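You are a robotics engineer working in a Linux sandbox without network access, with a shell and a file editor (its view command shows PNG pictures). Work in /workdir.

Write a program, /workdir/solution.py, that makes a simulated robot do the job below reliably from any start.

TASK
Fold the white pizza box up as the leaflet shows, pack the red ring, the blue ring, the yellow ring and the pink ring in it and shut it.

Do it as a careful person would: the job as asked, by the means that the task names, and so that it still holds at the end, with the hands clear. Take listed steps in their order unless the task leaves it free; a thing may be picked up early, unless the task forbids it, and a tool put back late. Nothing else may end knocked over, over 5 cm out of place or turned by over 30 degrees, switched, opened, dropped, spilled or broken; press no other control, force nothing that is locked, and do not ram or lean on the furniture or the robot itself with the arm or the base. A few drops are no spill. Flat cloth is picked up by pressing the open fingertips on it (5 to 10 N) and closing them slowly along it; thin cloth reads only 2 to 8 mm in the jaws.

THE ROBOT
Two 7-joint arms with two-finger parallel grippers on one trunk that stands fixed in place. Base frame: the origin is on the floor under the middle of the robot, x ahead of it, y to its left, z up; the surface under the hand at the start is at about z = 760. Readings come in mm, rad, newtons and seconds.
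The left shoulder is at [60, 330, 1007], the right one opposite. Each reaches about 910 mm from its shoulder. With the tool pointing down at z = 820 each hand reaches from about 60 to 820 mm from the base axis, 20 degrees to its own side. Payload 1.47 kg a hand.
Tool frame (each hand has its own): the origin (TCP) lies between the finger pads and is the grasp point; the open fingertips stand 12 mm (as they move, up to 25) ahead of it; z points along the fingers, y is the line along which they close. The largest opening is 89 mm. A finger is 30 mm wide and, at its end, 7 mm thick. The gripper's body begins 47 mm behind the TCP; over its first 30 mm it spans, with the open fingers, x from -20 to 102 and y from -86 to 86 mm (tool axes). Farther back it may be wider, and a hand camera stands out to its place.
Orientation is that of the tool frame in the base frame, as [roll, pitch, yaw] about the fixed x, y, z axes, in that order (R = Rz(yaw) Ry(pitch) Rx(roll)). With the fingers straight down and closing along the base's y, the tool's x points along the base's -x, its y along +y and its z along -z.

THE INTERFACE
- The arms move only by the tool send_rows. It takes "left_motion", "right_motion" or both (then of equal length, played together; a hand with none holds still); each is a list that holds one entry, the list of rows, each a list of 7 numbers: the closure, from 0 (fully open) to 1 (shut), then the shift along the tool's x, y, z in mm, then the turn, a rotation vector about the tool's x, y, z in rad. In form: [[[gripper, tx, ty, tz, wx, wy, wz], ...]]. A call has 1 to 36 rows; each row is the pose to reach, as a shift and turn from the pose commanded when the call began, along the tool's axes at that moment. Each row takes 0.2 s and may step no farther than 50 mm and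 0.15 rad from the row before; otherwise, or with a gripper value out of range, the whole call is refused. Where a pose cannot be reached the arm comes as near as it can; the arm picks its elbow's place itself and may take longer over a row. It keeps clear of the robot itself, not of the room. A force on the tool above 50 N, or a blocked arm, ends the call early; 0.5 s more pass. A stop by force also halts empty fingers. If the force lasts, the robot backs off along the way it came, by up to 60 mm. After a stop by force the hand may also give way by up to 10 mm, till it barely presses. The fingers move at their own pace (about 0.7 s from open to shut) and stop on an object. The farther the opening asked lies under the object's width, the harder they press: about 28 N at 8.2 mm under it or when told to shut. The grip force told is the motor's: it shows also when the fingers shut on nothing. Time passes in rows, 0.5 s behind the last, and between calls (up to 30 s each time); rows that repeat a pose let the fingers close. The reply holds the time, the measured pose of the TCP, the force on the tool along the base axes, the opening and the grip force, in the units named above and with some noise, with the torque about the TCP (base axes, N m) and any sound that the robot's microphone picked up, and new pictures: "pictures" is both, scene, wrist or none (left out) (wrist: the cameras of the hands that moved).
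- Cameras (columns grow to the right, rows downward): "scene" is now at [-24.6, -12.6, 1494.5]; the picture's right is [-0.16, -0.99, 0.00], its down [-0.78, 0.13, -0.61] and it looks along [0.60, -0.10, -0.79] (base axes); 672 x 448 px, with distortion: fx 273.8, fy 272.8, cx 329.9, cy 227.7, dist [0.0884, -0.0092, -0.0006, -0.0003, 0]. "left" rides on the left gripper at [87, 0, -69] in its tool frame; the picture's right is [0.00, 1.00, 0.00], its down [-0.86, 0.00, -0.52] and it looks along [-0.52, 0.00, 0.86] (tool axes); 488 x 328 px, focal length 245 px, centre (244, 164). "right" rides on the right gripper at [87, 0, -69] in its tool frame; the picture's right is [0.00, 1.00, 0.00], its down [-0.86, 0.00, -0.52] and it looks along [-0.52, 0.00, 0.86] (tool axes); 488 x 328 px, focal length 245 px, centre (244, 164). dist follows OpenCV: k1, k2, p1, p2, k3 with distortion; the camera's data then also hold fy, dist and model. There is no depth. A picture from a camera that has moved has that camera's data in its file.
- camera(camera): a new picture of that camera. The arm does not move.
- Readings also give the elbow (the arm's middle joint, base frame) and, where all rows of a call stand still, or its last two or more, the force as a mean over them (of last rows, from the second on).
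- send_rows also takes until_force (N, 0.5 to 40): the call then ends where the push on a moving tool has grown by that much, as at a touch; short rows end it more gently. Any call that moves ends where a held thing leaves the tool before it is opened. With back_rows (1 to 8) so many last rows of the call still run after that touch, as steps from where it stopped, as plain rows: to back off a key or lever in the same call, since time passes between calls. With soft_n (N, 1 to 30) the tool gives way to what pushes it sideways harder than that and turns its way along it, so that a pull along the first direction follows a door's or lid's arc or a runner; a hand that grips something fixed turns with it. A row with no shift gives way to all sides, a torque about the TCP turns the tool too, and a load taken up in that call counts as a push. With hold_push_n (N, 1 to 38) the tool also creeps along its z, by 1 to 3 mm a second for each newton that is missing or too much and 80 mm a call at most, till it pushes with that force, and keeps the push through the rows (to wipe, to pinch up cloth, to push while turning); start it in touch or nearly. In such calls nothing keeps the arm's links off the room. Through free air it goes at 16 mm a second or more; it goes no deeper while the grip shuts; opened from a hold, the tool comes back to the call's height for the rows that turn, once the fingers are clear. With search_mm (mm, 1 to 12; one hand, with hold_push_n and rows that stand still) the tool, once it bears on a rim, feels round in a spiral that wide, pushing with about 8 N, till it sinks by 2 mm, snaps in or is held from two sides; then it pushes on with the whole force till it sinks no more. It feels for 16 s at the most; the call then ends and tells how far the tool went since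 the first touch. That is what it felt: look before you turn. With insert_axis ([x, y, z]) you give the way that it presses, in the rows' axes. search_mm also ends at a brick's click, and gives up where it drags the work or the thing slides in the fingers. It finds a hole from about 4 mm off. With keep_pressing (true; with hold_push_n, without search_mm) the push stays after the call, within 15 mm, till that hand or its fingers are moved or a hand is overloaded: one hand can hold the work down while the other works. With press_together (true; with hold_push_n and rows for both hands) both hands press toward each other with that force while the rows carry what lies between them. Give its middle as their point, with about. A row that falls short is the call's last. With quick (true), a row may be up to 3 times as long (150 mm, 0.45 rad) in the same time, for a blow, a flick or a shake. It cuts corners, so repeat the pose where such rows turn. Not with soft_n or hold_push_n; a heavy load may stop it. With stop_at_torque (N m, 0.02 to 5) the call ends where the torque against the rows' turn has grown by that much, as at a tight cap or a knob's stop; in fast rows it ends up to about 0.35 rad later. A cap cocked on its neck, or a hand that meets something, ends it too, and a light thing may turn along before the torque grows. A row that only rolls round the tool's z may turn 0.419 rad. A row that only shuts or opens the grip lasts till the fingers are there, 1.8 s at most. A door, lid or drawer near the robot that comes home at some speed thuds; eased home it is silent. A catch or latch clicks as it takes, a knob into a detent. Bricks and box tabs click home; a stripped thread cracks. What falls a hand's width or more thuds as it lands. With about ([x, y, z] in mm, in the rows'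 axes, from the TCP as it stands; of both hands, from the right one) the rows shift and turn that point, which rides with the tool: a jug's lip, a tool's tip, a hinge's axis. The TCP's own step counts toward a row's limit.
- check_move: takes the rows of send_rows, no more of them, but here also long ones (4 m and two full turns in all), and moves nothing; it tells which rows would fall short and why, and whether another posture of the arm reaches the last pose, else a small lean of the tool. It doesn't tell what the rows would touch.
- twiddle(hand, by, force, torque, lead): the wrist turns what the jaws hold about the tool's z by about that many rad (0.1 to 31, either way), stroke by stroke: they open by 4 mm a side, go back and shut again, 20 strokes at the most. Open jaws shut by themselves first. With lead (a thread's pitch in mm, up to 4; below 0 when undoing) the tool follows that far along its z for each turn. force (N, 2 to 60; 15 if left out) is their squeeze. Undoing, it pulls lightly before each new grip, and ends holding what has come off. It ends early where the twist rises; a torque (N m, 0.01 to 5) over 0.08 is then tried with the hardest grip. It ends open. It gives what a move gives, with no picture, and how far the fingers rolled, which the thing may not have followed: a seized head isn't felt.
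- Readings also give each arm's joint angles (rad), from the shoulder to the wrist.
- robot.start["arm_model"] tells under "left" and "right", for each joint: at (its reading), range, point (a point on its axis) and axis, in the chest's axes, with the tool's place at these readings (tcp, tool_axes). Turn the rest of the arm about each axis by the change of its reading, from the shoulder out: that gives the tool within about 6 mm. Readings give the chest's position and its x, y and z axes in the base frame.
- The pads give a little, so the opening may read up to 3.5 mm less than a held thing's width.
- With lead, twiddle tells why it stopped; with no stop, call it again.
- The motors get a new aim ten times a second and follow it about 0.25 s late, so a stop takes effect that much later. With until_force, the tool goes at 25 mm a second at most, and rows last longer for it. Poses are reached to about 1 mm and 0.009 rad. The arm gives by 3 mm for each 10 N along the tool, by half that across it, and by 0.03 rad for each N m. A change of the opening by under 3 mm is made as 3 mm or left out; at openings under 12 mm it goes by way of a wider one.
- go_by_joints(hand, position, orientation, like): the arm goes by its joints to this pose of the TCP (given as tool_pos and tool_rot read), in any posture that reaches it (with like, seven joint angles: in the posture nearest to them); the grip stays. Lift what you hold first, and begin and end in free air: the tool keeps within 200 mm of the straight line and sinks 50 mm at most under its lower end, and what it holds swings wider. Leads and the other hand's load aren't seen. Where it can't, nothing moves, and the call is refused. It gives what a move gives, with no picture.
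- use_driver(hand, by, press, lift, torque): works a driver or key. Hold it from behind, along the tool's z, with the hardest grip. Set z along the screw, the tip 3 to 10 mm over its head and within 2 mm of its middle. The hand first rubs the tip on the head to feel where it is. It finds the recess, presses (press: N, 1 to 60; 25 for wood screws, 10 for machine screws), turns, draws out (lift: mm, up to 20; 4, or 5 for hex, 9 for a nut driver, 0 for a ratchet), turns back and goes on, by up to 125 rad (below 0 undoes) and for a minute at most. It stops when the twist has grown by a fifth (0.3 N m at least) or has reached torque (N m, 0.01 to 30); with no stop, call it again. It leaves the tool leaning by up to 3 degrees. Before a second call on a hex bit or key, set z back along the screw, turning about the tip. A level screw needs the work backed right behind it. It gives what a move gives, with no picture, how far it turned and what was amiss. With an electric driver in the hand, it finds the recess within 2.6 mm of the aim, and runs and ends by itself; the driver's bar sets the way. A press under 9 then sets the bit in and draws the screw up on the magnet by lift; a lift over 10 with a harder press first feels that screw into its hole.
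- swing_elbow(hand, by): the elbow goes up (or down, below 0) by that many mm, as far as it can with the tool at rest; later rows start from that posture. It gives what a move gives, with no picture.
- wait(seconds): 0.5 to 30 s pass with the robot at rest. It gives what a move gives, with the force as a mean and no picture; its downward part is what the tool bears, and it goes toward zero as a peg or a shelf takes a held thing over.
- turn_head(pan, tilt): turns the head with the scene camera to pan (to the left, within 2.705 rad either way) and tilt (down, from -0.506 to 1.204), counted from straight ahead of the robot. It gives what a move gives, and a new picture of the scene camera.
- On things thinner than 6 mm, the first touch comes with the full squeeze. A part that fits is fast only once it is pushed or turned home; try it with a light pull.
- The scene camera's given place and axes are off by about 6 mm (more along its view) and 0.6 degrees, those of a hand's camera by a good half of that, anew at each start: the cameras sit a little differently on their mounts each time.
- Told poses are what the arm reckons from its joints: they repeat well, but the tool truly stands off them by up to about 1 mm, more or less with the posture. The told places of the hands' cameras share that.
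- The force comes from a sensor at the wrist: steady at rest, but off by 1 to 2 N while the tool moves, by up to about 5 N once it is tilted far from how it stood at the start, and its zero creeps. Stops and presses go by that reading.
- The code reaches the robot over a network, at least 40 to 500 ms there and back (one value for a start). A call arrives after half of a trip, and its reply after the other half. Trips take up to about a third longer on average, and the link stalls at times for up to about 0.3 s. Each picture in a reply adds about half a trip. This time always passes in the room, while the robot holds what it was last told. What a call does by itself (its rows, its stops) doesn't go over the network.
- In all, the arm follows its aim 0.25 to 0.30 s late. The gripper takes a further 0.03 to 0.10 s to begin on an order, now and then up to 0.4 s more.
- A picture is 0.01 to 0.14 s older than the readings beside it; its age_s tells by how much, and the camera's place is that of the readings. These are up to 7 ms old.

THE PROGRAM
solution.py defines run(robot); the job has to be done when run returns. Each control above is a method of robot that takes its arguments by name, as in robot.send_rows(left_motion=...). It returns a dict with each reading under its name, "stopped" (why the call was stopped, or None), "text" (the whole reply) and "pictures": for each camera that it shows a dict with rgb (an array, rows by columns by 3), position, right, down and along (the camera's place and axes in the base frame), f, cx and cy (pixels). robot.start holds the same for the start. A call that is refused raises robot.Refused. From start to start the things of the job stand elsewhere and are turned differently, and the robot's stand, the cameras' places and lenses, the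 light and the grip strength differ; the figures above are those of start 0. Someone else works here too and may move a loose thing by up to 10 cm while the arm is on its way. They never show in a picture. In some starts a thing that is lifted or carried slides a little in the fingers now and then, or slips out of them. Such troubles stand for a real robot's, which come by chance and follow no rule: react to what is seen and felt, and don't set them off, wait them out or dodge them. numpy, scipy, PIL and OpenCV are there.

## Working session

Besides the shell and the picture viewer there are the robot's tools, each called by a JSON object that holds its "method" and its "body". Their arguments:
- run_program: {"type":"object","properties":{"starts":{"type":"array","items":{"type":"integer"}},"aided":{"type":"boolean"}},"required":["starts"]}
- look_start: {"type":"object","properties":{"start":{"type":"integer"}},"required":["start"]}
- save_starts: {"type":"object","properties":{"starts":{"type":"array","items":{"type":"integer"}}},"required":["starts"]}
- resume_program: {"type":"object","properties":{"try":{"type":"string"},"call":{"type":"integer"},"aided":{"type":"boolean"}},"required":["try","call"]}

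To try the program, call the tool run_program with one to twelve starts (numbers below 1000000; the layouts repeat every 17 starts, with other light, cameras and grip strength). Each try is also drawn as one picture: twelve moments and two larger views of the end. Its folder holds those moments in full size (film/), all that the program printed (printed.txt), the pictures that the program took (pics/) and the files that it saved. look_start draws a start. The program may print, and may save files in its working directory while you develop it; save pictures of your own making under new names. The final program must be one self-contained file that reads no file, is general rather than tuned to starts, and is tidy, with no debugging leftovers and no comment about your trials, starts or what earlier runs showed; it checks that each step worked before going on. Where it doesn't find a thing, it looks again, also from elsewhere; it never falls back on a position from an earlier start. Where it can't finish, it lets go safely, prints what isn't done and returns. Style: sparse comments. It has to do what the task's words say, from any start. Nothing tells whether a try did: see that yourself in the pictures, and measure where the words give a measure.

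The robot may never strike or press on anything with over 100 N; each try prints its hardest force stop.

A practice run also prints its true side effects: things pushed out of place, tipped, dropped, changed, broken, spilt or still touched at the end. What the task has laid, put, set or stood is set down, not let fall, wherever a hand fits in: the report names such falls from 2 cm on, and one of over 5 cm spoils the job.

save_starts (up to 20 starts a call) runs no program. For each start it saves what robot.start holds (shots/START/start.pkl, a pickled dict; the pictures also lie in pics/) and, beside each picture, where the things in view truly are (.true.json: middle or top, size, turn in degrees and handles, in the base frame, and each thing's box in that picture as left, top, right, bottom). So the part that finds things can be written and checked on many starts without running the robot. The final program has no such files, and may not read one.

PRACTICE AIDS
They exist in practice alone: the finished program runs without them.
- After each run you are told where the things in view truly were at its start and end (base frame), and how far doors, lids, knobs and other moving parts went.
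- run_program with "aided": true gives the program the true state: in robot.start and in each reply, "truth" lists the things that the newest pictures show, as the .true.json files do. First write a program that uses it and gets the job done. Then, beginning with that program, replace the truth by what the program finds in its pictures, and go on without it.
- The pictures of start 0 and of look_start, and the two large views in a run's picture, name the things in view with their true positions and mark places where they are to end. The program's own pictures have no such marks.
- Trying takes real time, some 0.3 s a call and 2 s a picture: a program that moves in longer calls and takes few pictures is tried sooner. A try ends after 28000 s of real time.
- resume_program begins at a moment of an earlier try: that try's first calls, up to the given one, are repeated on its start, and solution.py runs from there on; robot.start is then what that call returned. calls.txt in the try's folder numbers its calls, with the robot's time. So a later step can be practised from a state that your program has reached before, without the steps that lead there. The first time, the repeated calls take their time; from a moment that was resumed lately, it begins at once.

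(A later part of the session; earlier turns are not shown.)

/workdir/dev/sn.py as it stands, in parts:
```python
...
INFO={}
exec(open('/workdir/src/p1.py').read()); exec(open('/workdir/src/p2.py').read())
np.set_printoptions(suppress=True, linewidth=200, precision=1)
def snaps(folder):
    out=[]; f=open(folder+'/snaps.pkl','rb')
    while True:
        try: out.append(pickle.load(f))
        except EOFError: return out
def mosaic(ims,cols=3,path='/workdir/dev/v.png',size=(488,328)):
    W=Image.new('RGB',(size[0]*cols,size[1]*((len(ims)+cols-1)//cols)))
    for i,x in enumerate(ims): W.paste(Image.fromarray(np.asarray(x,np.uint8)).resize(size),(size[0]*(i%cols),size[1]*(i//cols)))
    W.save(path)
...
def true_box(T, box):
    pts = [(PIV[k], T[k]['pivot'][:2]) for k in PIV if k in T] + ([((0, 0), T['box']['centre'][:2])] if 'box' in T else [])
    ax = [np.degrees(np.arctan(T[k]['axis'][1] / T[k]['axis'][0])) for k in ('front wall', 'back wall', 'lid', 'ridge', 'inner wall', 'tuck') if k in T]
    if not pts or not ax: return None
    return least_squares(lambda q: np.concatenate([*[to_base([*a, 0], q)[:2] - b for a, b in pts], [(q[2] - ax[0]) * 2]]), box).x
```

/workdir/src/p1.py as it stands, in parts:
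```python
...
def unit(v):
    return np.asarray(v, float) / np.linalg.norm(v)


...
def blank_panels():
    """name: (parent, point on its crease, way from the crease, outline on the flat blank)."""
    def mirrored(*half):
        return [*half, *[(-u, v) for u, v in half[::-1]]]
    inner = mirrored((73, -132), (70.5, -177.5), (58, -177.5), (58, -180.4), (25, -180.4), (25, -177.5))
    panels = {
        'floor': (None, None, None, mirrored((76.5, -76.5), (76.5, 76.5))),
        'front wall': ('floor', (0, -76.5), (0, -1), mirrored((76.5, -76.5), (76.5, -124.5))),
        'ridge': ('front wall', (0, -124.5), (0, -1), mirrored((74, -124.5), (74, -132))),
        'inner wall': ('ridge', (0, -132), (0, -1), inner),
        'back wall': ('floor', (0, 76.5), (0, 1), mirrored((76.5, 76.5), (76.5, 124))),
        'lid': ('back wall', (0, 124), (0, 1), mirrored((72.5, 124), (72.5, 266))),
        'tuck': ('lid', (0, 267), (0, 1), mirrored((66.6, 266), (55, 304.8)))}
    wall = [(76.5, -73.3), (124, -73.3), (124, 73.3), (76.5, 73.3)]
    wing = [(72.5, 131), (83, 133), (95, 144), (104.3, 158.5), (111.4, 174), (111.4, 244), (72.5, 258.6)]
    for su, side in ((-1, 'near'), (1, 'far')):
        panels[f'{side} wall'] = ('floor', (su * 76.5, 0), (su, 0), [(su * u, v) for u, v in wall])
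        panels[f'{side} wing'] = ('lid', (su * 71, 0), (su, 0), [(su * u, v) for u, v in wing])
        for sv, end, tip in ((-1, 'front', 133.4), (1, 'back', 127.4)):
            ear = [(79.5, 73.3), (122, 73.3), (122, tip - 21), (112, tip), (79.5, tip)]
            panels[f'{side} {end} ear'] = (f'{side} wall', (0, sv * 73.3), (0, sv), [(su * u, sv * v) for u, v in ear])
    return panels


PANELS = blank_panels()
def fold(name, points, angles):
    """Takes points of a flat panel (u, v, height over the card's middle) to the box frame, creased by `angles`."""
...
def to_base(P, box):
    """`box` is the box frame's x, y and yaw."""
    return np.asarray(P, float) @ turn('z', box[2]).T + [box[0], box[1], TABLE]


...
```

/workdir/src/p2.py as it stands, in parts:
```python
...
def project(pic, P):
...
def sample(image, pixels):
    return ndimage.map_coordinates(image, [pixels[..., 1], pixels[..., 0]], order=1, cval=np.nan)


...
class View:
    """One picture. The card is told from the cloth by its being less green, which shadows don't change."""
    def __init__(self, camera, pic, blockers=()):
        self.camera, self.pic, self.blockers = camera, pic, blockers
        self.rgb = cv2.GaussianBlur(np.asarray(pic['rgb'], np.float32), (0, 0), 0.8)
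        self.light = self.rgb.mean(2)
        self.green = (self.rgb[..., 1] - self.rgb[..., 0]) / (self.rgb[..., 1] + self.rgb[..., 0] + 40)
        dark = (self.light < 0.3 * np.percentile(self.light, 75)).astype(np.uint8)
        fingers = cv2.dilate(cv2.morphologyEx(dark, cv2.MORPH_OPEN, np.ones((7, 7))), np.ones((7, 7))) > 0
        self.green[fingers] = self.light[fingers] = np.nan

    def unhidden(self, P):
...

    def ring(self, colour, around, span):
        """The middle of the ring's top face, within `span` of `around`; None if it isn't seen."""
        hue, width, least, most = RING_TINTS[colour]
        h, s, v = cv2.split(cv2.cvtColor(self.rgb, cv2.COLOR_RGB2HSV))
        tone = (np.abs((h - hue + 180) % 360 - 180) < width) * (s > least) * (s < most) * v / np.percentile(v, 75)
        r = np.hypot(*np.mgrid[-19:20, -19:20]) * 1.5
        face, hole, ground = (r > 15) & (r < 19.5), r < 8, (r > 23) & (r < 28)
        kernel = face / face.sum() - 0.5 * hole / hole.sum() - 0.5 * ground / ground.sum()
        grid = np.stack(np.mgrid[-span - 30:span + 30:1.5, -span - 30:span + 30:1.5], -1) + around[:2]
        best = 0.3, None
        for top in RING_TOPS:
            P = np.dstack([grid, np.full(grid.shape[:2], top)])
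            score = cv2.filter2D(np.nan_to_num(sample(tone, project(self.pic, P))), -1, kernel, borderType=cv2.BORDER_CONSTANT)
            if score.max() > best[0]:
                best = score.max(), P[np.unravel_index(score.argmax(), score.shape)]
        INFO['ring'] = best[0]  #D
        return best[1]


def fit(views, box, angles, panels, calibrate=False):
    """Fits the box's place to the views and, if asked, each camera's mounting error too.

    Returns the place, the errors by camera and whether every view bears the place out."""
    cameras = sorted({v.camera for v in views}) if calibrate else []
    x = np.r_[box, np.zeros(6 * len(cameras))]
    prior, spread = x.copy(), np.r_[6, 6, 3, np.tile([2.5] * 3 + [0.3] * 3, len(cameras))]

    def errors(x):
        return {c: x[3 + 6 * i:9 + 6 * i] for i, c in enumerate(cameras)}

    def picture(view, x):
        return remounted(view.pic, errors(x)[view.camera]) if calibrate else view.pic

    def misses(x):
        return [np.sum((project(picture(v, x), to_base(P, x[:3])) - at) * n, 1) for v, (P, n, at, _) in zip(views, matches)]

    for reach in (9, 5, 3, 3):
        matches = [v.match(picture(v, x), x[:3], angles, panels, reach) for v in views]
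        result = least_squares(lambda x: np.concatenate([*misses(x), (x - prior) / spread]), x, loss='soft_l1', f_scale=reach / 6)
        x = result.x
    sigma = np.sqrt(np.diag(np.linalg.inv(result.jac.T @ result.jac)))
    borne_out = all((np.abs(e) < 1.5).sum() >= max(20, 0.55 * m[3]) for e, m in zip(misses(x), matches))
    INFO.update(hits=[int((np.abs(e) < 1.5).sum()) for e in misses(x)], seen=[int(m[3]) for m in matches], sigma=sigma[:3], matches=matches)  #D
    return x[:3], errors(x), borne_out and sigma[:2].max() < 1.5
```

View /workdir/dev/v.png

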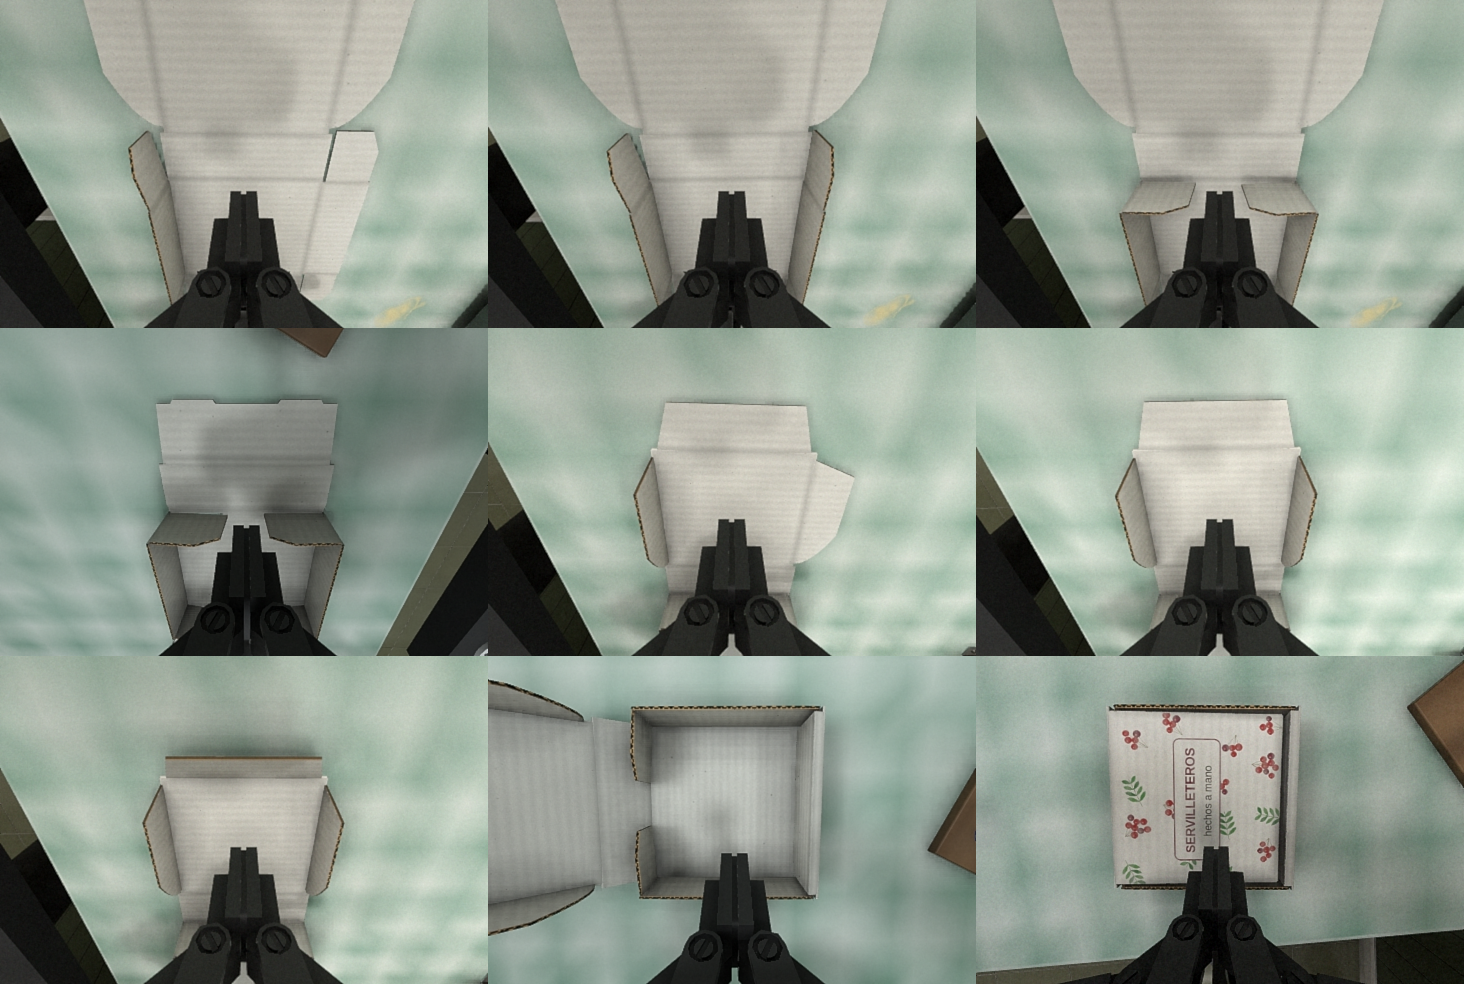

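```bash
cd /workdir && python3 - <<'EOF'
s=open('src/p1.py').read()
s=s.replace("wing = [(72.5, 131), (83, 133), (95, 144), (104.3, 158.5), (111.4, 174), (111.4, 244), (72.5, 258.6)]",
 "wing = [(72.5, 258.6), (111.4, 244), (111.4, 174), (104.3, 158.5), (95, 144), (83, 133), (72.5, 131)]")
s=s.replace('''"""name: (parent, point on its crease, way from the crease, outline on the flat blank)."""''','''"""name: (parent, point on its crease, way from the crease, outline on the flat blank, its second side the rim)."""''')
open('src/p1.py','w').write(s)
s=open('src/p2.py').read()
s=s.replace('''    def ring(self, colour''','''    def dark_line(self, a, b):
        """How much darker the picture is along the line from `a` to `b` than on either side of it."""
        P = np.linspace(a, b, 30)
        at = project(self.pic, P)
        across = unit((at[-1] - at[0])[::-1] * [1, -1])
        left, middle, right = (sample(self.light, at + k * across) for k in (-4, 0, 4))
        dip = np.clip(1 - middle / np.minimum(left, right), -0.1, 0.4)[self.unhidden(P)]
        return np.nansum(dip) / max(np.isfinite(dip).sum(), 10)

    def crease(self, box, angles, name, flaps):
        """The angle of a crease, from the dark cut rims of the flaps that it lifts; 0 if they don't show."""
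        def score(angle):
            rims = (fold(f, [(*c, 0) for c in PANELS[f][3][1:3]], {**angles, name: angle}) for f in flaps)
            return np.mean([self.dark_line(*to_base(rim, box)) for rim in rims])
        best, angle = max((score(a), a) for a in range(20, 106))
        INFO['line'] = best  #D
        return angle if best > 0.1 else 0

    def ring(self, colour''')
open('src/p2.py','w').write(s)
EOF
cat > dev/v10.py <<'EOF'
exec(open('/workdir/dev/sn.py').read())
import sys,time
for f in sys.argv[1:]:
    S=snaps(f); print(f)
    for i,s in enumerate(S):
        if s['tag'] not in('fold_flap','fold_ears','look_into_box','fold_sides','fold_corners','fold_lid_flaps'): continue
        v=View(s['cam'],s['pic'],s['blockers']); A=dict(s['angles'])
        box,_,sure=fit([v],s['box'],A,s['anchors']); t=true_box(s['T'],box)
        out=f"{i} {s['tag'][5:]} {int(sure)} {INFO['hits'][0]}/{INFO['seen'][0]} s{INFO['sigma'][0]:.1f} e{box-t if t is not None else ''}"
        if s['tag']=='look_into_box': names=['back wall']
        elif i<=9: names=['near wall','far wall','near back ear','far back ear']
        elif i<=11: names=['near wall','far wall','near front ear','far front ear']
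        else: names=['near wing','far wing','tuck']
        for n in names:
            a=v.crease(box,A,n,['near wing','far wing'] if n=='back wall' else [n])
            if a: A[n]=a
            out+=f" | {''.join(w[0] for w in n.split())} {a}/{s['T'].get(n,s['all'].get(n,{})).get('now',-1):.0f} {INFO['line']:.2f}"
        print(out)
EOF
python3 dev/v10.py runs/028_start0 runs/028_start16 runs/028_start7 runs/028_start11
```

```text
runs/028_start0
5 sides 1 118/118 s0.1 e[-0.5 -0.8 -0.3] | nw 0/0 -0.00 | fw 0/0 0.04 | nbe 0/0 0.00 | fbe 0/0 0.01
6 sides 1 119/119 s0.2 e[-0.7 -0.7 -0.3] | nw 0/0 -0.01 | fw 0/0 0.04 | nbe 0/0 0.00 | fbe 0/0 0.01
7 flap 1 74/74 s0.2 e[-0.3 -1.  -0.3] | nw 86/86 0.33 | fw 0/0 0.04 | nbe 0/-11 0.02 | fbe 0/0 0.01
8 flap 1 30/30 s1.3 e[-0.5 -0.5 -0.3] | nw 86/86 0.30 | fw 84/83 0.23 | nbe 0/-11 0.03 | fbe 0/-1 0.03
9 ears 1 46/46 s0.6 e[-0.3 -0.6 -0.2] | nw 85/84 0.24 | fw 81/80 0.22 | nbe 0/86 0.06 | fbe 0/88 0.05
10 corners 1 36/36 s0.7 e[ 1.6  2.3 -0.3] | nw 85/84 0.16 | fw 81/80 0.13 | nfe 0/-11 0.04 | ffe 0/-1 0.06
11 ears 1 50/52 s0.6 e[ 1.1  2.6 -0.2] | nw 85/84 0.13 | fw 0/81 0.07 | nfe 87/87 0.12 | ffe 90/89 0.11
14 lid_flaps 1 94/94 s0.5 e[-1.1  0.3 -0.3] | nw 0/0 -0.01 | fw 0/0 0.01 | t 0/0 0.06
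15 lid_flaps 1 94/94 s0.5 e[-0.5  0.2 -0.2] | nw 0/0 -0.01 | fw 0/0 0.02 | t 0/0 0.06
16 flap 1 70/71 s0.6 e[-1.3  0.2 -0.3] | nw 83/84 0.38 | fw 0/0 0.01 | t 0/0 0.05
17 flap 1 46/48 s0.7 e[-1.2  0.4 -0.3] | nw 83/83 0.37 | fw 84/84 0.33 | t 0/0 0.05
18 flap 1 33/54 s0.9 e[-1.3  1.5 -0.2] | nw 84/83 0.37 | fw 84/84 0.33 | t 51/49 0.16
20 into_box 1 76/86 s0.2 e[-2.1  0.2 -0.2] | bw 39/-0 0.25
runs/028_start16
5 sides 1 116/116 s0.2 e[ 0.1 -0.  -0.1] | nw 0/0 0.01 | fw 0/0 0.01 | nbe 0/0 0.01 | fbe 0/0 0.01
6 sides 1 116/116 s0.2 e[-0.1 -0.2 -0.2] | nw 0/0 0.02 | fw 0/0 0.00 | nbe 0/0 0.02 | fbe 0/0 0.01
7 flap 1 71/71 s0.2 e[-0.4 -0.1  0. ] | nw 87/85 0.28 | fw 0/0 -0.00 | nbe 0/-10 0.03 | fbe 0/0 0.01
8 flap 0 27/27 s1.7 e[ 0.6 -0.3 -0. ] | nw 85/85 0.24 | fw 85/84 0.20 | nbe 0/-10 0.03 | fbe 0/-1 0.04
9 ears 1 44/44 s0.6 e[ 0.   0.  -0.1] | nw 85/84 0.22 | fw 83/82 0.13 | nbe 0/86 0.04 | fbe 0/87 0.07
10 corners 1 36/36 s0.7 e[-0.3  0.5 -0.1] | nw 85/84 0.20 | fw 83/82 0.17 | nfe 0/-10 0.06 | ffe 0/-1 0.07
11 ears 1 52/52 s0.6 e[-0.2  0.6 -0.1] | nw 86/85 0.20 | fw 84/82 0.13 | nfe 85/87 0.11 | ffe 86/87 0.15
14 lid_flaps 1 94/94 s0.5 e[ 0.1  1.3 -0.2] | nw 0/0 0.02 | fw 0/-0 0.02 | t 0/0 0.05
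15 lid_flaps 1 94/94 s0.5 e[-0.1  1.  -0.2] | nw 0/0 0.01 | fw 0/0 0.02 | t 0/0 0.05
16 flap 1 70/71 s0.5 e[ 0.1  0.8 -0.1] | nw 82/82 0.35 | fw 0/0 0.02 | t 0/0 0.05
17 flap 1 48/48 s0.6 e[-0.1  0.9 -0.1] | nw 82/82 0.33 | fw 83/83 0.32 | t 0/0 0.05
18 flap 1 32/54 s0.8 e[ 0.2  2.3 -0.2] | nw 82/82 0.33 | fw 83/83 0.32 | t 53/50 0.21
20 into_box 1 85/88 s0.2 e[-0.6 -0.9 -0.1] | bw 40/-0 0.27
runs/028_start7
5 sides 1 122/122 s0.1 e[ 0.7  1.6 -0.3] | nw 0/0 0.01 | fw 0/0 0.02 | nbe 0/0 0.02 | fbe 0/0 0.00
6 sides 1 122/122 s0.1 e[ 0.5  1.9 -0.1] | nw 0/0 0.01 | fw 0/0 0.02 | nbe 0/0 0.01 | fbe 0/0 -0.00
7 flap 1 73/73 s0.2 e[ 0.4  2.  -0.3] | nw 87/86 0.27 | fw 0/0 0.02 | nbe 0/-12 0.01 | fbe 0/0 0.01
8 flap 0 27/27 s1.9 e[1.8 2.2 0. ] | nw 86/86 0.24 | fw 86/84 0.23 | nbe 0/-12 0.02 | fbe 0/-1 0.02
9 ears 1 44/44 s0.7 e[ 1.   2.5 -0.2] | nw 85/85 0.21 | fw 84/82 0.19 | nbe 0/88 0.08 | fbe 0/88 0.07
10 corners 1 36/36 s0.7 e[ 2.2  2.  -0.2] | nw 87/85 0.14 | fw 83/82 0.19 | nfe 0/-12 0.05 | ffe 0/-1 0.06
11 ears 1 52/52 s0.6 e[ 2.8  2.1 -0.4] | nw 0/85 0.09 | fw 83/81 0.17 | nfe 0/88 0.06 | ffe 86/88 0.13
runs/028_start11
5 sides 1 115/115 s0.2 e[0.6 0.8 0. ] | nw 0/0 -0.01 | fw 0/0 0.04 | nbe 0/0 0.00 | fbe 0/0 0.01
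6 sides 1 115/115 s0.2 e[0.6 0.8 0.1] | nw 0/0 -0.01 | fw 0/0 0.04 | nbe 0/0 0.01 | fbe 0/0 0.01
7 flap 1 71/71 s0.2 e[ 0.1  1.2 -0.2] | nw 87/86 0.24 | fw 0/0 0.03 | nbe 0/-11 0.02 | fbe 0/0 0.01
8 flap 0 27/27 s1.7 e[0.6 1.1 0.1] | nw 87/86 0.21 | fw 85/84 0.19 | nbe 0/-11 0.02 | fbe 0/-4 0.03
9 ears 1 44/44 s0.7 e[ 0.3  1.7 -0.1] | nw 86/84 0.16 | fw 83/82 0.15 | nbe 0/87 0.06 | fbe 0/87 0.01
10 corners 1 36/36 s0.7 e[ 2.2  1.7 -0.1] | nw 86/84 0.20 | fw 83/82 0.24 | nfe 0/-11 0.07 | ffe 0/-4 0.08
11 ears 1 52/52 s0.6 e[ 2.8  1.1 -0.2] | nw 87/85 0.20 | fw 83/82 0.19 | nfe 0/88 0.08 | ffe 86/88 0.15
```

```bash
cd /workdir && cat > dev/v11.py <<'EOF'
exec(open('/workdir/dev/sn.py').read())
ims=[]
for f,i in (('028_start11',9),('028_start11',11),('028_start0',9),('028_start0',11),('028_start16',18),('028_start7',9)):
    s=snaps('runs/'+f)[i]; v=View(s['cam'],s['pic'],s['blockers'])
    box,_,sure=fit([v],s['box'],s['angles'],s['anchors'])
    A={n:t['now'] for n,t in s['all'].items() if 'now' in t}
    im=cv2.resize(np.asarray(s['pic']['rgb']),None,fx=3,fy=3,interpolation=cv2.INTER_CUBIC)
    for n in PANELS:
        if 'ear' in n or 'wall' in n[4:] or 'wing' in n or n=='tuck':
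            P=fold(n,[(*c,0) for c in PANELS[n][3][1:3]],A); P=np.linspace(*P,6)
            for p in project(s['pic'],to_base(P,box)):
                if abs(p).max()<2000: cv2.circle(im,tuple(int(x) for x in p*3+1),2,(255,0,0),-1)
    if i==18:
        for p in project(s['pic'],to_base(INFO['matches'][0][0],box)): cv2.circle(im,tuple(int(x) for x in p*3+1),2,(0,0,255),-1)
        ims.append(im[240:730,370:1100])
    else: ims.append(im[400:890,370:1100])
mosaic(ims,2,size=(730,490))
EOF
python3 dev/v11.py
```

```text
(no output)
```

View /workdir/dev/v.png

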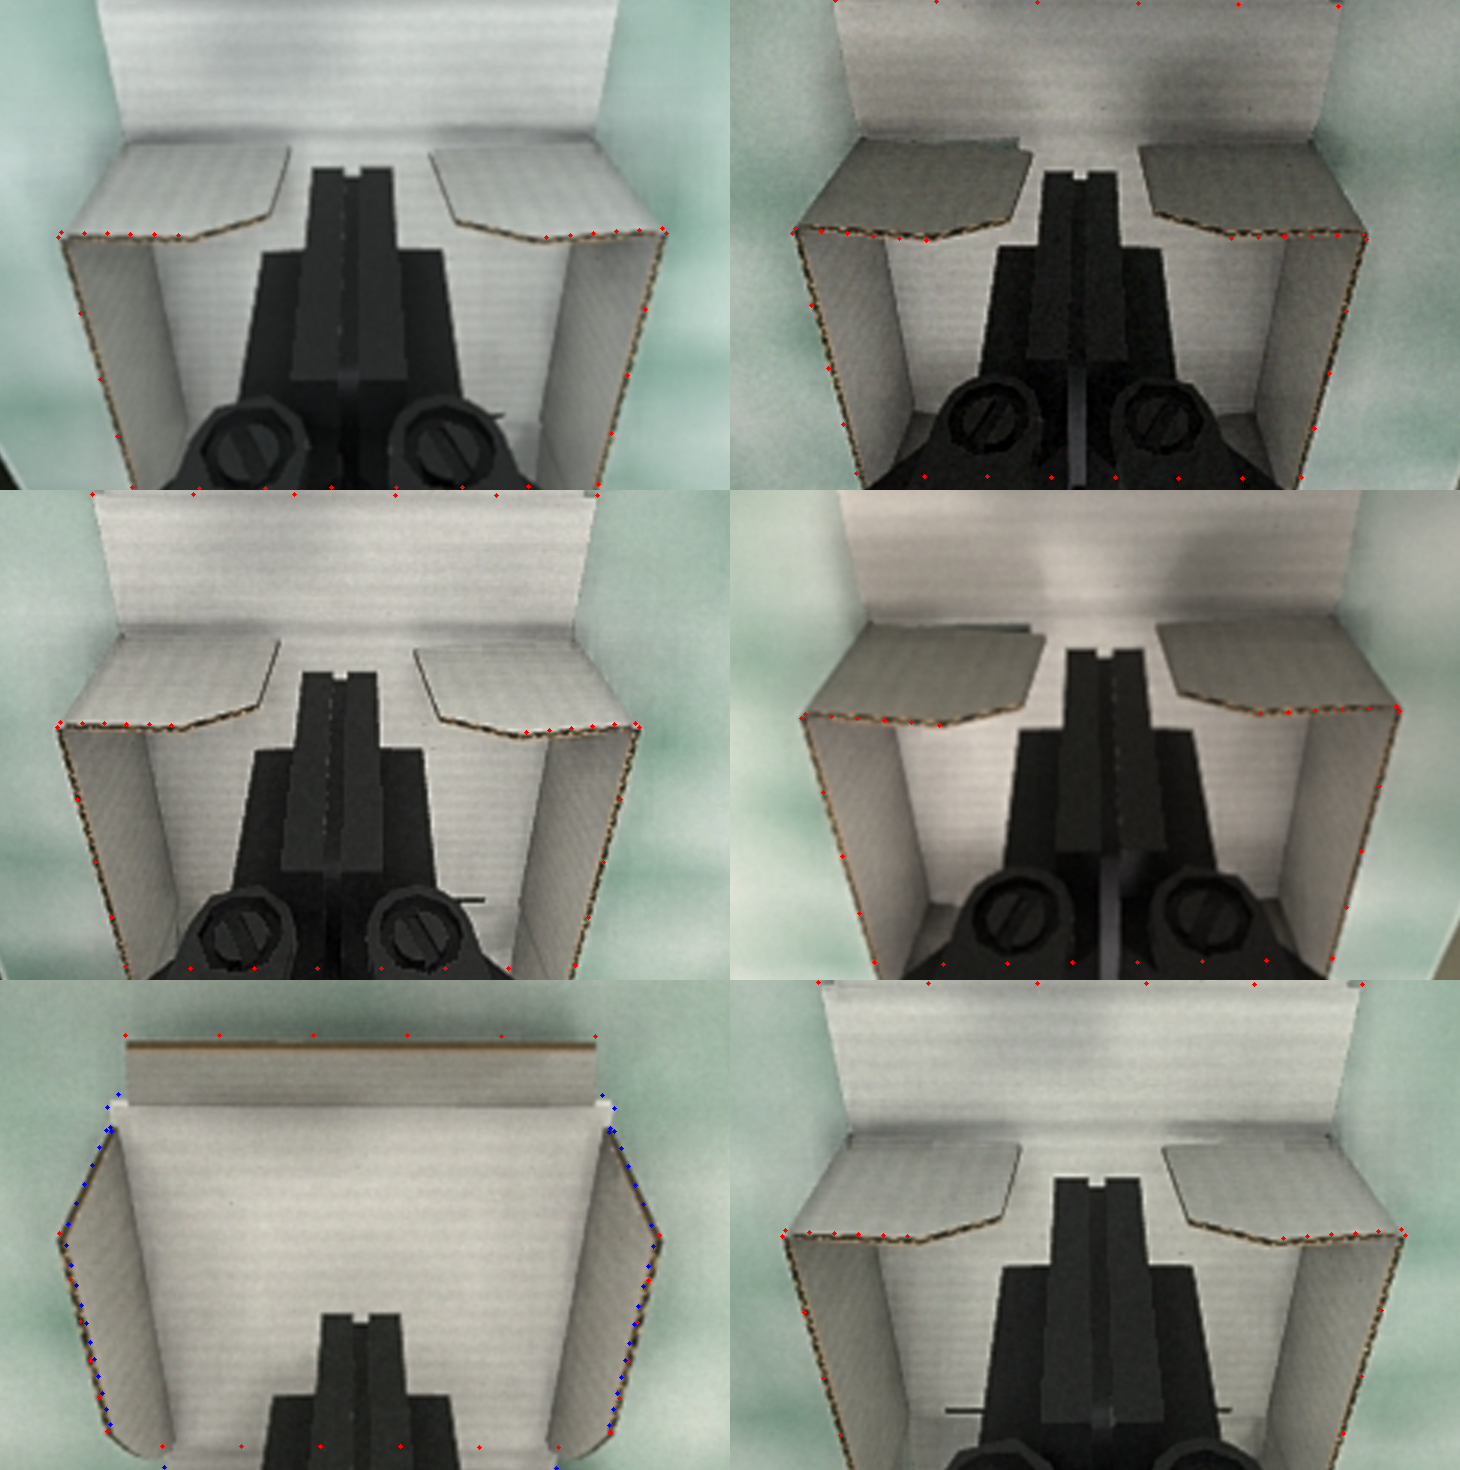

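```bash
cd /workdir && python3 - <<'EOF'
s=open('src/p2.py').read()
a=s.index("    def dark_line("); b=s.index("    def crease(")
s=s[:a]+'''    def dark_line(self, a, b):
        """How much darker the picture is along the line from `a` to `b` than on either side of it."""
        P = np.linspace(a, b, 30)
        at = project(self.pic, P)
        across = unit((at[-1] - at[0])[::-1] * [1, -1])
        profile = sample(self.blue, at[self.unhidden(P)] + np.arange(-5, 6)[:, None, None] * across)
        dips = np.clip(1 - profile[4:7] / np.minimum(profile[:3], profile[8:]), -0.1, 0.5)
        return (np.nansum(dips, 1) * [0.9, 1, 0.9] / np.maximum(np.isfinite(dips).sum(1), 10)).max()

'''+s[b:]
s=s.replace("        self.light = self.rgb.mean(2)\n","        self.blue, light = self.rgb[..., 2] + 1, self.rgb.mean(2)\n")
s=s.replace("dark = (self.light < 0.3 * np.percentile(self.light, 75))","dark = (light < 0.3 * np.percentile(light, 75))")
s=s.replace("self.green[fingers] = self.light[fingers] = np.nan","self.green[fingers] = self.blue[fingers] = np.nan")
open('src/p2.py','w').write(s)
s=open('dev/v10.py').read()
s=s.replace("A=dict(s['angles'])","A={**s['angles'],**{k:x for k,x in M.items() if k in s['angles']}}").replace("S=snaps(f); print(f)","S=snaps(f); print(f); M={}").replace("if a: A[n]=a","if a: A[n]=M[n]=a")
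s=s.replace("if s['tag'] not in(","if i in(5,6,14) or s['tag'] not in(")
open('dev/v10.py','w').write(s)
EOF
python3 dev/v10.py runs/028_start0 runs/028_start16 runs/028_start7 runs/028_start11
```

```text
runs/028_start0
7 flap 1 74/74 s0.2 e[-0.3 -1.  -0.3] | nw 86/86 0.39 | fw 0/0 0.04 | nbe 0/-11 0.02 | fbe 0/0 0.01
8 flap 1 30/30 s1.3 e[-0.5 -0.5 -0.3] | nw 86/86 0.36 | fw 84/83 0.30 | nbe 0/-11 0.03 | fbe 0/-1 0.03
9 ears 1 46/46 s0.6 e[-0.3 -0.6 -0.2] | nw 85/84 0.31 | fw 81/80 0.28 | nbe 88/86 0.16 | fbe 90/88 0.11
10 corners 1 36/36 s0.7 e[ 1.6  2.3 -0.3] | nw 85/84 0.20 | fw 81/80 0.18 | nfe 0/-11 0.04 | ffe 0/-1 0.06
11 ears 1 50/52 s0.6 e[ 1.1  2.6 -0.2] | nw 85/84 0.18 | fw 82/81 0.13 | nfe 87/87 0.21 | ffe 88/89 0.19
15 lid_flaps 1 94/94 s0.5 e[-0.5  0.2 -0.2] | nw 0/0 -0.00 | fw 0/0 0.03 | t 0/0 0.06
16 flap 1 70/71 s0.6 e[-1.3  0.2 -0.3] | nw 83/84 0.45 | fw 0/0 0.02 | t 0/0 0.05
17 flap 1 46/48 s0.7 e[-1.2  0.4 -0.3] | nw 83/83 0.44 | fw 84/84 0.41 | t 0/0 0.05
18 flap 1 51/54 s0.8 e[-1.3  0.4 -0.3] | nw 83/83 0.45 | fw 84/84 0.41 | t 50/49 0.34
20 into_box 1 61/86 s0.3 e[ 2.5  0.2 -0.2] | bw 42/-0 0.22
runs/028_start16
7 flap 1 71/71 s0.2 e[-0.4 -0.1  0. ] | nw 87/85 0.35 | fw 0/0 0.00 | nbe 0/-10 0.03 | fbe 0/0 0.01
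8 flap 0 27/27 s1.7 e[ 0.6 -0.3 -0. ] | nw 86/85 0.30 | fw 85/84 0.27 | nbe 0/-10 0.03 | fbe 0/-1 0.04
9 ears 1 44/44 s0.6 e[ 0.   0.  -0.1] | nw 85/84 0.29 | fw 83/82 0.20 | nbe 88/86 0.14 | fbe 0/87 0.09
10 corners 1 36/36 s0.7 e[-0.3  0.5 -0.1] | nw 85/84 0.25 | fw 83/82 0.22 | nfe 0/-10 0.06 | ffe 0/-1 0.07
11 ears 1 52/52 s0.6 e[-0.2  0.6 -0.1] | nw 86/85 0.27 | fw 84/82 0.19 | nfe 85/87 0.20 | ffe 86/87 0.23
15 lid_flaps 1 94/94 s0.5 e[-0.1  1.  -0.2] | nw 0/0 0.01 | fw 0/0 0.02 | t 0/0 0.05
16 flap 1 70/71 s0.5 e[ 0.1  0.8 -0.1] | nw 82/82 0.42 | fw 0/0 0.02 | t 0/0 0.05
17 flap 1 48/48 s0.6 e[-0.1  0.9 -0.1] | nw 83/82 0.40 | fw 83/83 0.40 | t 0/0 0.05
18 flap 1 51/54 s0.7 e[ 0.2  1.  -0.2] | nw 83/82 0.41 | fw 83/83 0.39 | t 51/50 0.36
20 into_box 1 73/86 s0.2 e[-4.8 -0.8 -0. ] | bw 32/-0 0.19
runs/028_start7
7 flap 1 73/73 s0.2 e[ 0.4  2.  -0.3] | nw 87/86 0.33 | fw 0/0 0.02 | nbe 0/-12 0.02 | fbe 0/0 0.01
8 flap 0 27/27 s1.9 e[1.8 2.2 0. ] | nw 86/86 0.31 | fw 86/84 0.30 | nbe 0/-12 0.02 | fbe 0/-1 0.03
9 ears 1 44/44 s0.7 e[ 1.   2.5 -0.2] | nw 85/85 0.27 | fw 84/82 0.26 | nbe 90/88 0.13 | fbe 91/88 0.16
10 corners 1 36/36 s0.7 e[ 2.2  2.  -0.2] | nw 87/85 0.20 | fw 83/82 0.24 | nfe 0/-12 0.05 | ffe 0/-1 0.07
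11 ears 1 52/52 s0.6 e[ 2.8  2.1 -0.4] | nw 87/85 0.16 | fw 83/81 0.23 | nfe 86/88 0.14 | ffe 86/88 0.20
runs/028_start11
7 flap 1 71/71 s0.2 e[ 0.1  1.2 -0.2] | nw 87/86 0.28 | fw 0/0 0.03 | nbe 0/-11 0.02 | fbe 0/0 0.01
8 flap 0 27/27 s1.7 e[0.6 1.1 0.1] | nw 87/86 0.26 | fw 85/84 0.25 | nbe 0/-11 0.02 | fbe 0/-4 0.03
9 ears 1 44/44 s0.7 e[ 0.3  1.7 -0.1] | nw 86/84 0.22 | fw 83/82 0.21 | nbe 0/87 0.09 | fbe 0/87 0.09
10 corners 1 36/36 s0.7 e[ 2.2  1.7 -0.1] | nw 85/84 0.26 | fw 83/82 0.30 | nfe 0/-11 0.08 | ffe 0/-4 0.08
11 ears 1 52/52 s0.6 e[ 2.8  1.1 -0.2] | nw 87/85 0.27 | fw 84/82 0.25 | nfe 87/88 0.18 | ffe 89/88 0.23
```

```bash
cd /workdir && sed -i 's/range(20, 106)/range(-15, 106)/; s/self.blue, light = self.rgb\[..., 2\] + 1, self.rgb.mean(2)/light = self.rgb.mean(2)\n        self.blue = (self.rgb[..., 2] + 1) ** 3 \/ (self.rgb[..., 0] + 1) ** 2/' src/p2.py && sed -i "s/A={\*\*s\['angles'\],\*\*{k:x for k,x in M.items() if k in s\['angles'\]}}/A={**s['angles'],**{k:x for k,x in M.items() if k in s['angles'] and i<20}}/" dev/v10.py && python3 dev/v10.py runs/028_start0 runs/028_start16 runs/028_start7 runs/028_start11 | cut -d'|' -f2-
```

```text
runs/028_start0
 nw 87/86 0.48 | fw 0/0 0.05 | nbe -13/-11 0.47 | fbe 0/0 0.05
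 nw 86/86 0.48 | fw 85/83 0.45 | nbe -12/-11 0.49 | fbe -3/-1 0.48
 nw 85/84 0.46 | fw 82/80 0.43 | nbe 88/86 0.35 | fbe 91/88 0.32
 nw 86/84 0.37 | fw 82/80 0.34 | nfe -12/-11 0.44 | ffe -2/-1 0.44
 nw 86/84 0.31 | fw 82/81 0.33 | nfe 88/87 0.45 | ffe 88/89 0.41
 nw 0/0 -0.00 | fw 0/0 0.03 | t -4/0 0.23
 nw 84/84 0.50 | fw 0/0 0.04 | t -3/0 0.22
 nw 84/83 0.50 | fw 84/84 0.50 | t -2/0 0.21
 nw 84/83 0.50 | fw 84/84 0.50 | t 51/49 0.49
 bw 39/-0 0.33
runs/028_start16
 nw 87/85 0.49 | fw 0/0 -0.00 | nbe -12/-10 0.47 | fbe 0/0 0.03
 nw 86/85 0.45 | fw 85/84 0.43 | nbe -11/-10 0.47 | fbe -1/-1 0.48
 nw 85/84 0.43 | fw 84/82 0.40 | nbe 88/86 0.34 | fbe 90/87 0.31
 nw 86/84 0.43 | fw 84/82 0.39 | nfe -11/-10 0.47 | ffe -2/-1 0.46
 nw 87/85 0.40 | fw 84/82 0.37 | nfe 86/87 0.44 | ffe 86/87 0.45
 nw 0/0 0.01 | fw 0/0 0.02 | t -3/0 0.21
 nw 83/82 0.50 | fw 0/0 0.02 | t -3/0 0.19
 nw 83/82 0.49 | fw 84/83 0.49 | t -2/0 0.18
 nw 83/82 0.50 | fw 83/83 0.49 | t 52/50 0.49
 bw 40/-0 0.35
runs/028_start7
 nw 87/86 0.45 | fw 0/0 0.04 | nbe -12/-12 0.48 | fbe 0/0 0.05
 nw 86/86 0.46 | fw 86/84 0.45 | nbe -11/-12 0.48 | fbe -3/-1 0.49
 nw 85/85 0.44 | fw 85/82 0.40 | nbe 91/88 0.32 | fbe 93/88 0.34
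 nw 87/85 0.39 | fw 84/82 0.40 | nfe -12/-12 0.45 | ffe -1/-1 0.46
 nw 87/85 0.36 | fw 83/81 0.40 | nfe 86/88 0.41 | ffe 86/88 0.42
runs/028_start11
 nw 87/86 0.42 | fw 0/0 0.03 | nbe -11/-11 0.46 | fbe 0/0 0.01
 nw 87/86 0.41 | fw 85/84 0.42 | nbe -11/-11 0.44 | fbe -5/-4 0.47
 nw 86/84 0.37 | fw 83/82 0.38 | nbe 90/87 0.26 | fbe 90/87 0.28
 nw 87/84 0.42 | fw 84/82 0.44 | nfe -12/-11 0.46 | ffe -5/-4 0.47
 nw 88/85 0.40 | fw 83/82 0.44 | nfe 89/88 0.40 | ffe 86/88 0.42
```

```bash
cd /workdir && python3 - <<'EOF'
s=open('src/p2.py').read()
s=s.replace("-0.1, 0.5)\n        return (np.nansum","-0.1, 0.8)\n        return (np.nansum").replace("return angle if best > 0.1 else 0","return angle if best > 0.15 else 0")
s=s.replace("borne_out and sigma[:2].max() < 1.5","borne_out and sigma[:2].max() < 3")
s=s.replace('''        self.blue = (self.rgb[..., 2] + 1) ** 3 / (self.rgb[..., 0] + 1) ** 2
''','''        self.pale = (self.rgb[..., 2] + 1) ** 3 / (self.rgb[..., 0] + 1) ** 2
''').replace("self.blue","self.pale")
s=s.replace('"""How much darker the picture is along','"""How much darker and browner the picture is along').replace("from the dark cut rims","from the brown cut rims")
s=s.replace('''    def ring(self, colour''','''    def lid_is_shut(self, box):
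        """Only a lid that is right down leaves the dark slit between itself and the ridge in sight."""
        def paleness(v, w):
            return np.nanmedian(sample(self.pale, project(self.pic, to_base(np.linspace([-20, v, w], [55, v, w], 40), box))))
        slit = min(paleness(v, 47) for v in range(-70, -61))
        INFO['slit'] = slit, paleness(-55, 46), paleness(-73.5, 50)  #D
        return slit < 0.55 * min(paleness(-55, 46), paleness(-73.5, 50))

    def ring(self, colour''')
open('src/p2.py','w').write(s)
EOF
python3 - <<'EOF'
exec(open('/workdir/dev/sn.py').read())
S=snaps('runs/032_start11')
for i,s in enumerate(S):
    if s['tag'] in('look_into_box','shut','173','167','shut_lid'):
        v=View(s['cam'],s['pic'],s['blockers']); box,_,sure=fit([v],s['box'],s['angles'],s['anchors'])
        print(i,s['tag'],sure,v.lid_is_shut(box),np.array(INFO['slit']),[(v.crease(box,s['angles'],n,[n]),round(INFO['line'],2)) for n in('near wall','far wall')])
s=S[-2]; v=View(s['cam'],s['pic'],s['blockers']); box,_,sure=fit([v],s['box'],s['angles'],s['anchors'])
print([int(np.nanmedian(sample(v.pale, project(v.pic, to_base(np.linspace([-20, x, 48], [55, x, 48], 40), box))))) for x in range(-82,-50)])
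mosaic([s['pic']['rgb'] for s in S if s['tag'] in('130','shut_lid','pushed','167','173','shut')])
EOF
```

```text
6 look_into_box True False [136.6 132.5 174.5] [(94, np.float64(0.41)), (89, np.float64(0.59))]
16 look_into_box True False [100.4 109.5 149.7] [(94, np.float64(0.39)), (89, np.float64(0.55))]
18 shut_lid True False [nan nan nan] [(0, np.float64(0.08)), (0, np.float64(0.08))]
20 167 False False [nan nan nan] [(0, np.float64(0.09)), (0, np.float64(0.11))]
21 173 False True [26.6 54.1 86.3] [(0, np.float64(0.1)), (0, np.float64(0.07))]
22 shut True True [ 66.1 160.4 135.5] [(95, np.float64(0.5)), (96, np.float64(0.51))]
23 look_into_box True True [ 36.2 140.1 131.7] [(97, np.float64(0.68)), (91, np.float64(0.6))]
[114, 112, 110, 106, 108, 118, 124, 129, 132, 131, 128, 128, 115, 80, 58, 54, 46, 36, 50, 93, 117, 122, 128, 131, 133, 134, 137, 139, 140, 140, 143, 145]<string>:141: RuntimeWarning: All-NaN slice encountered
```

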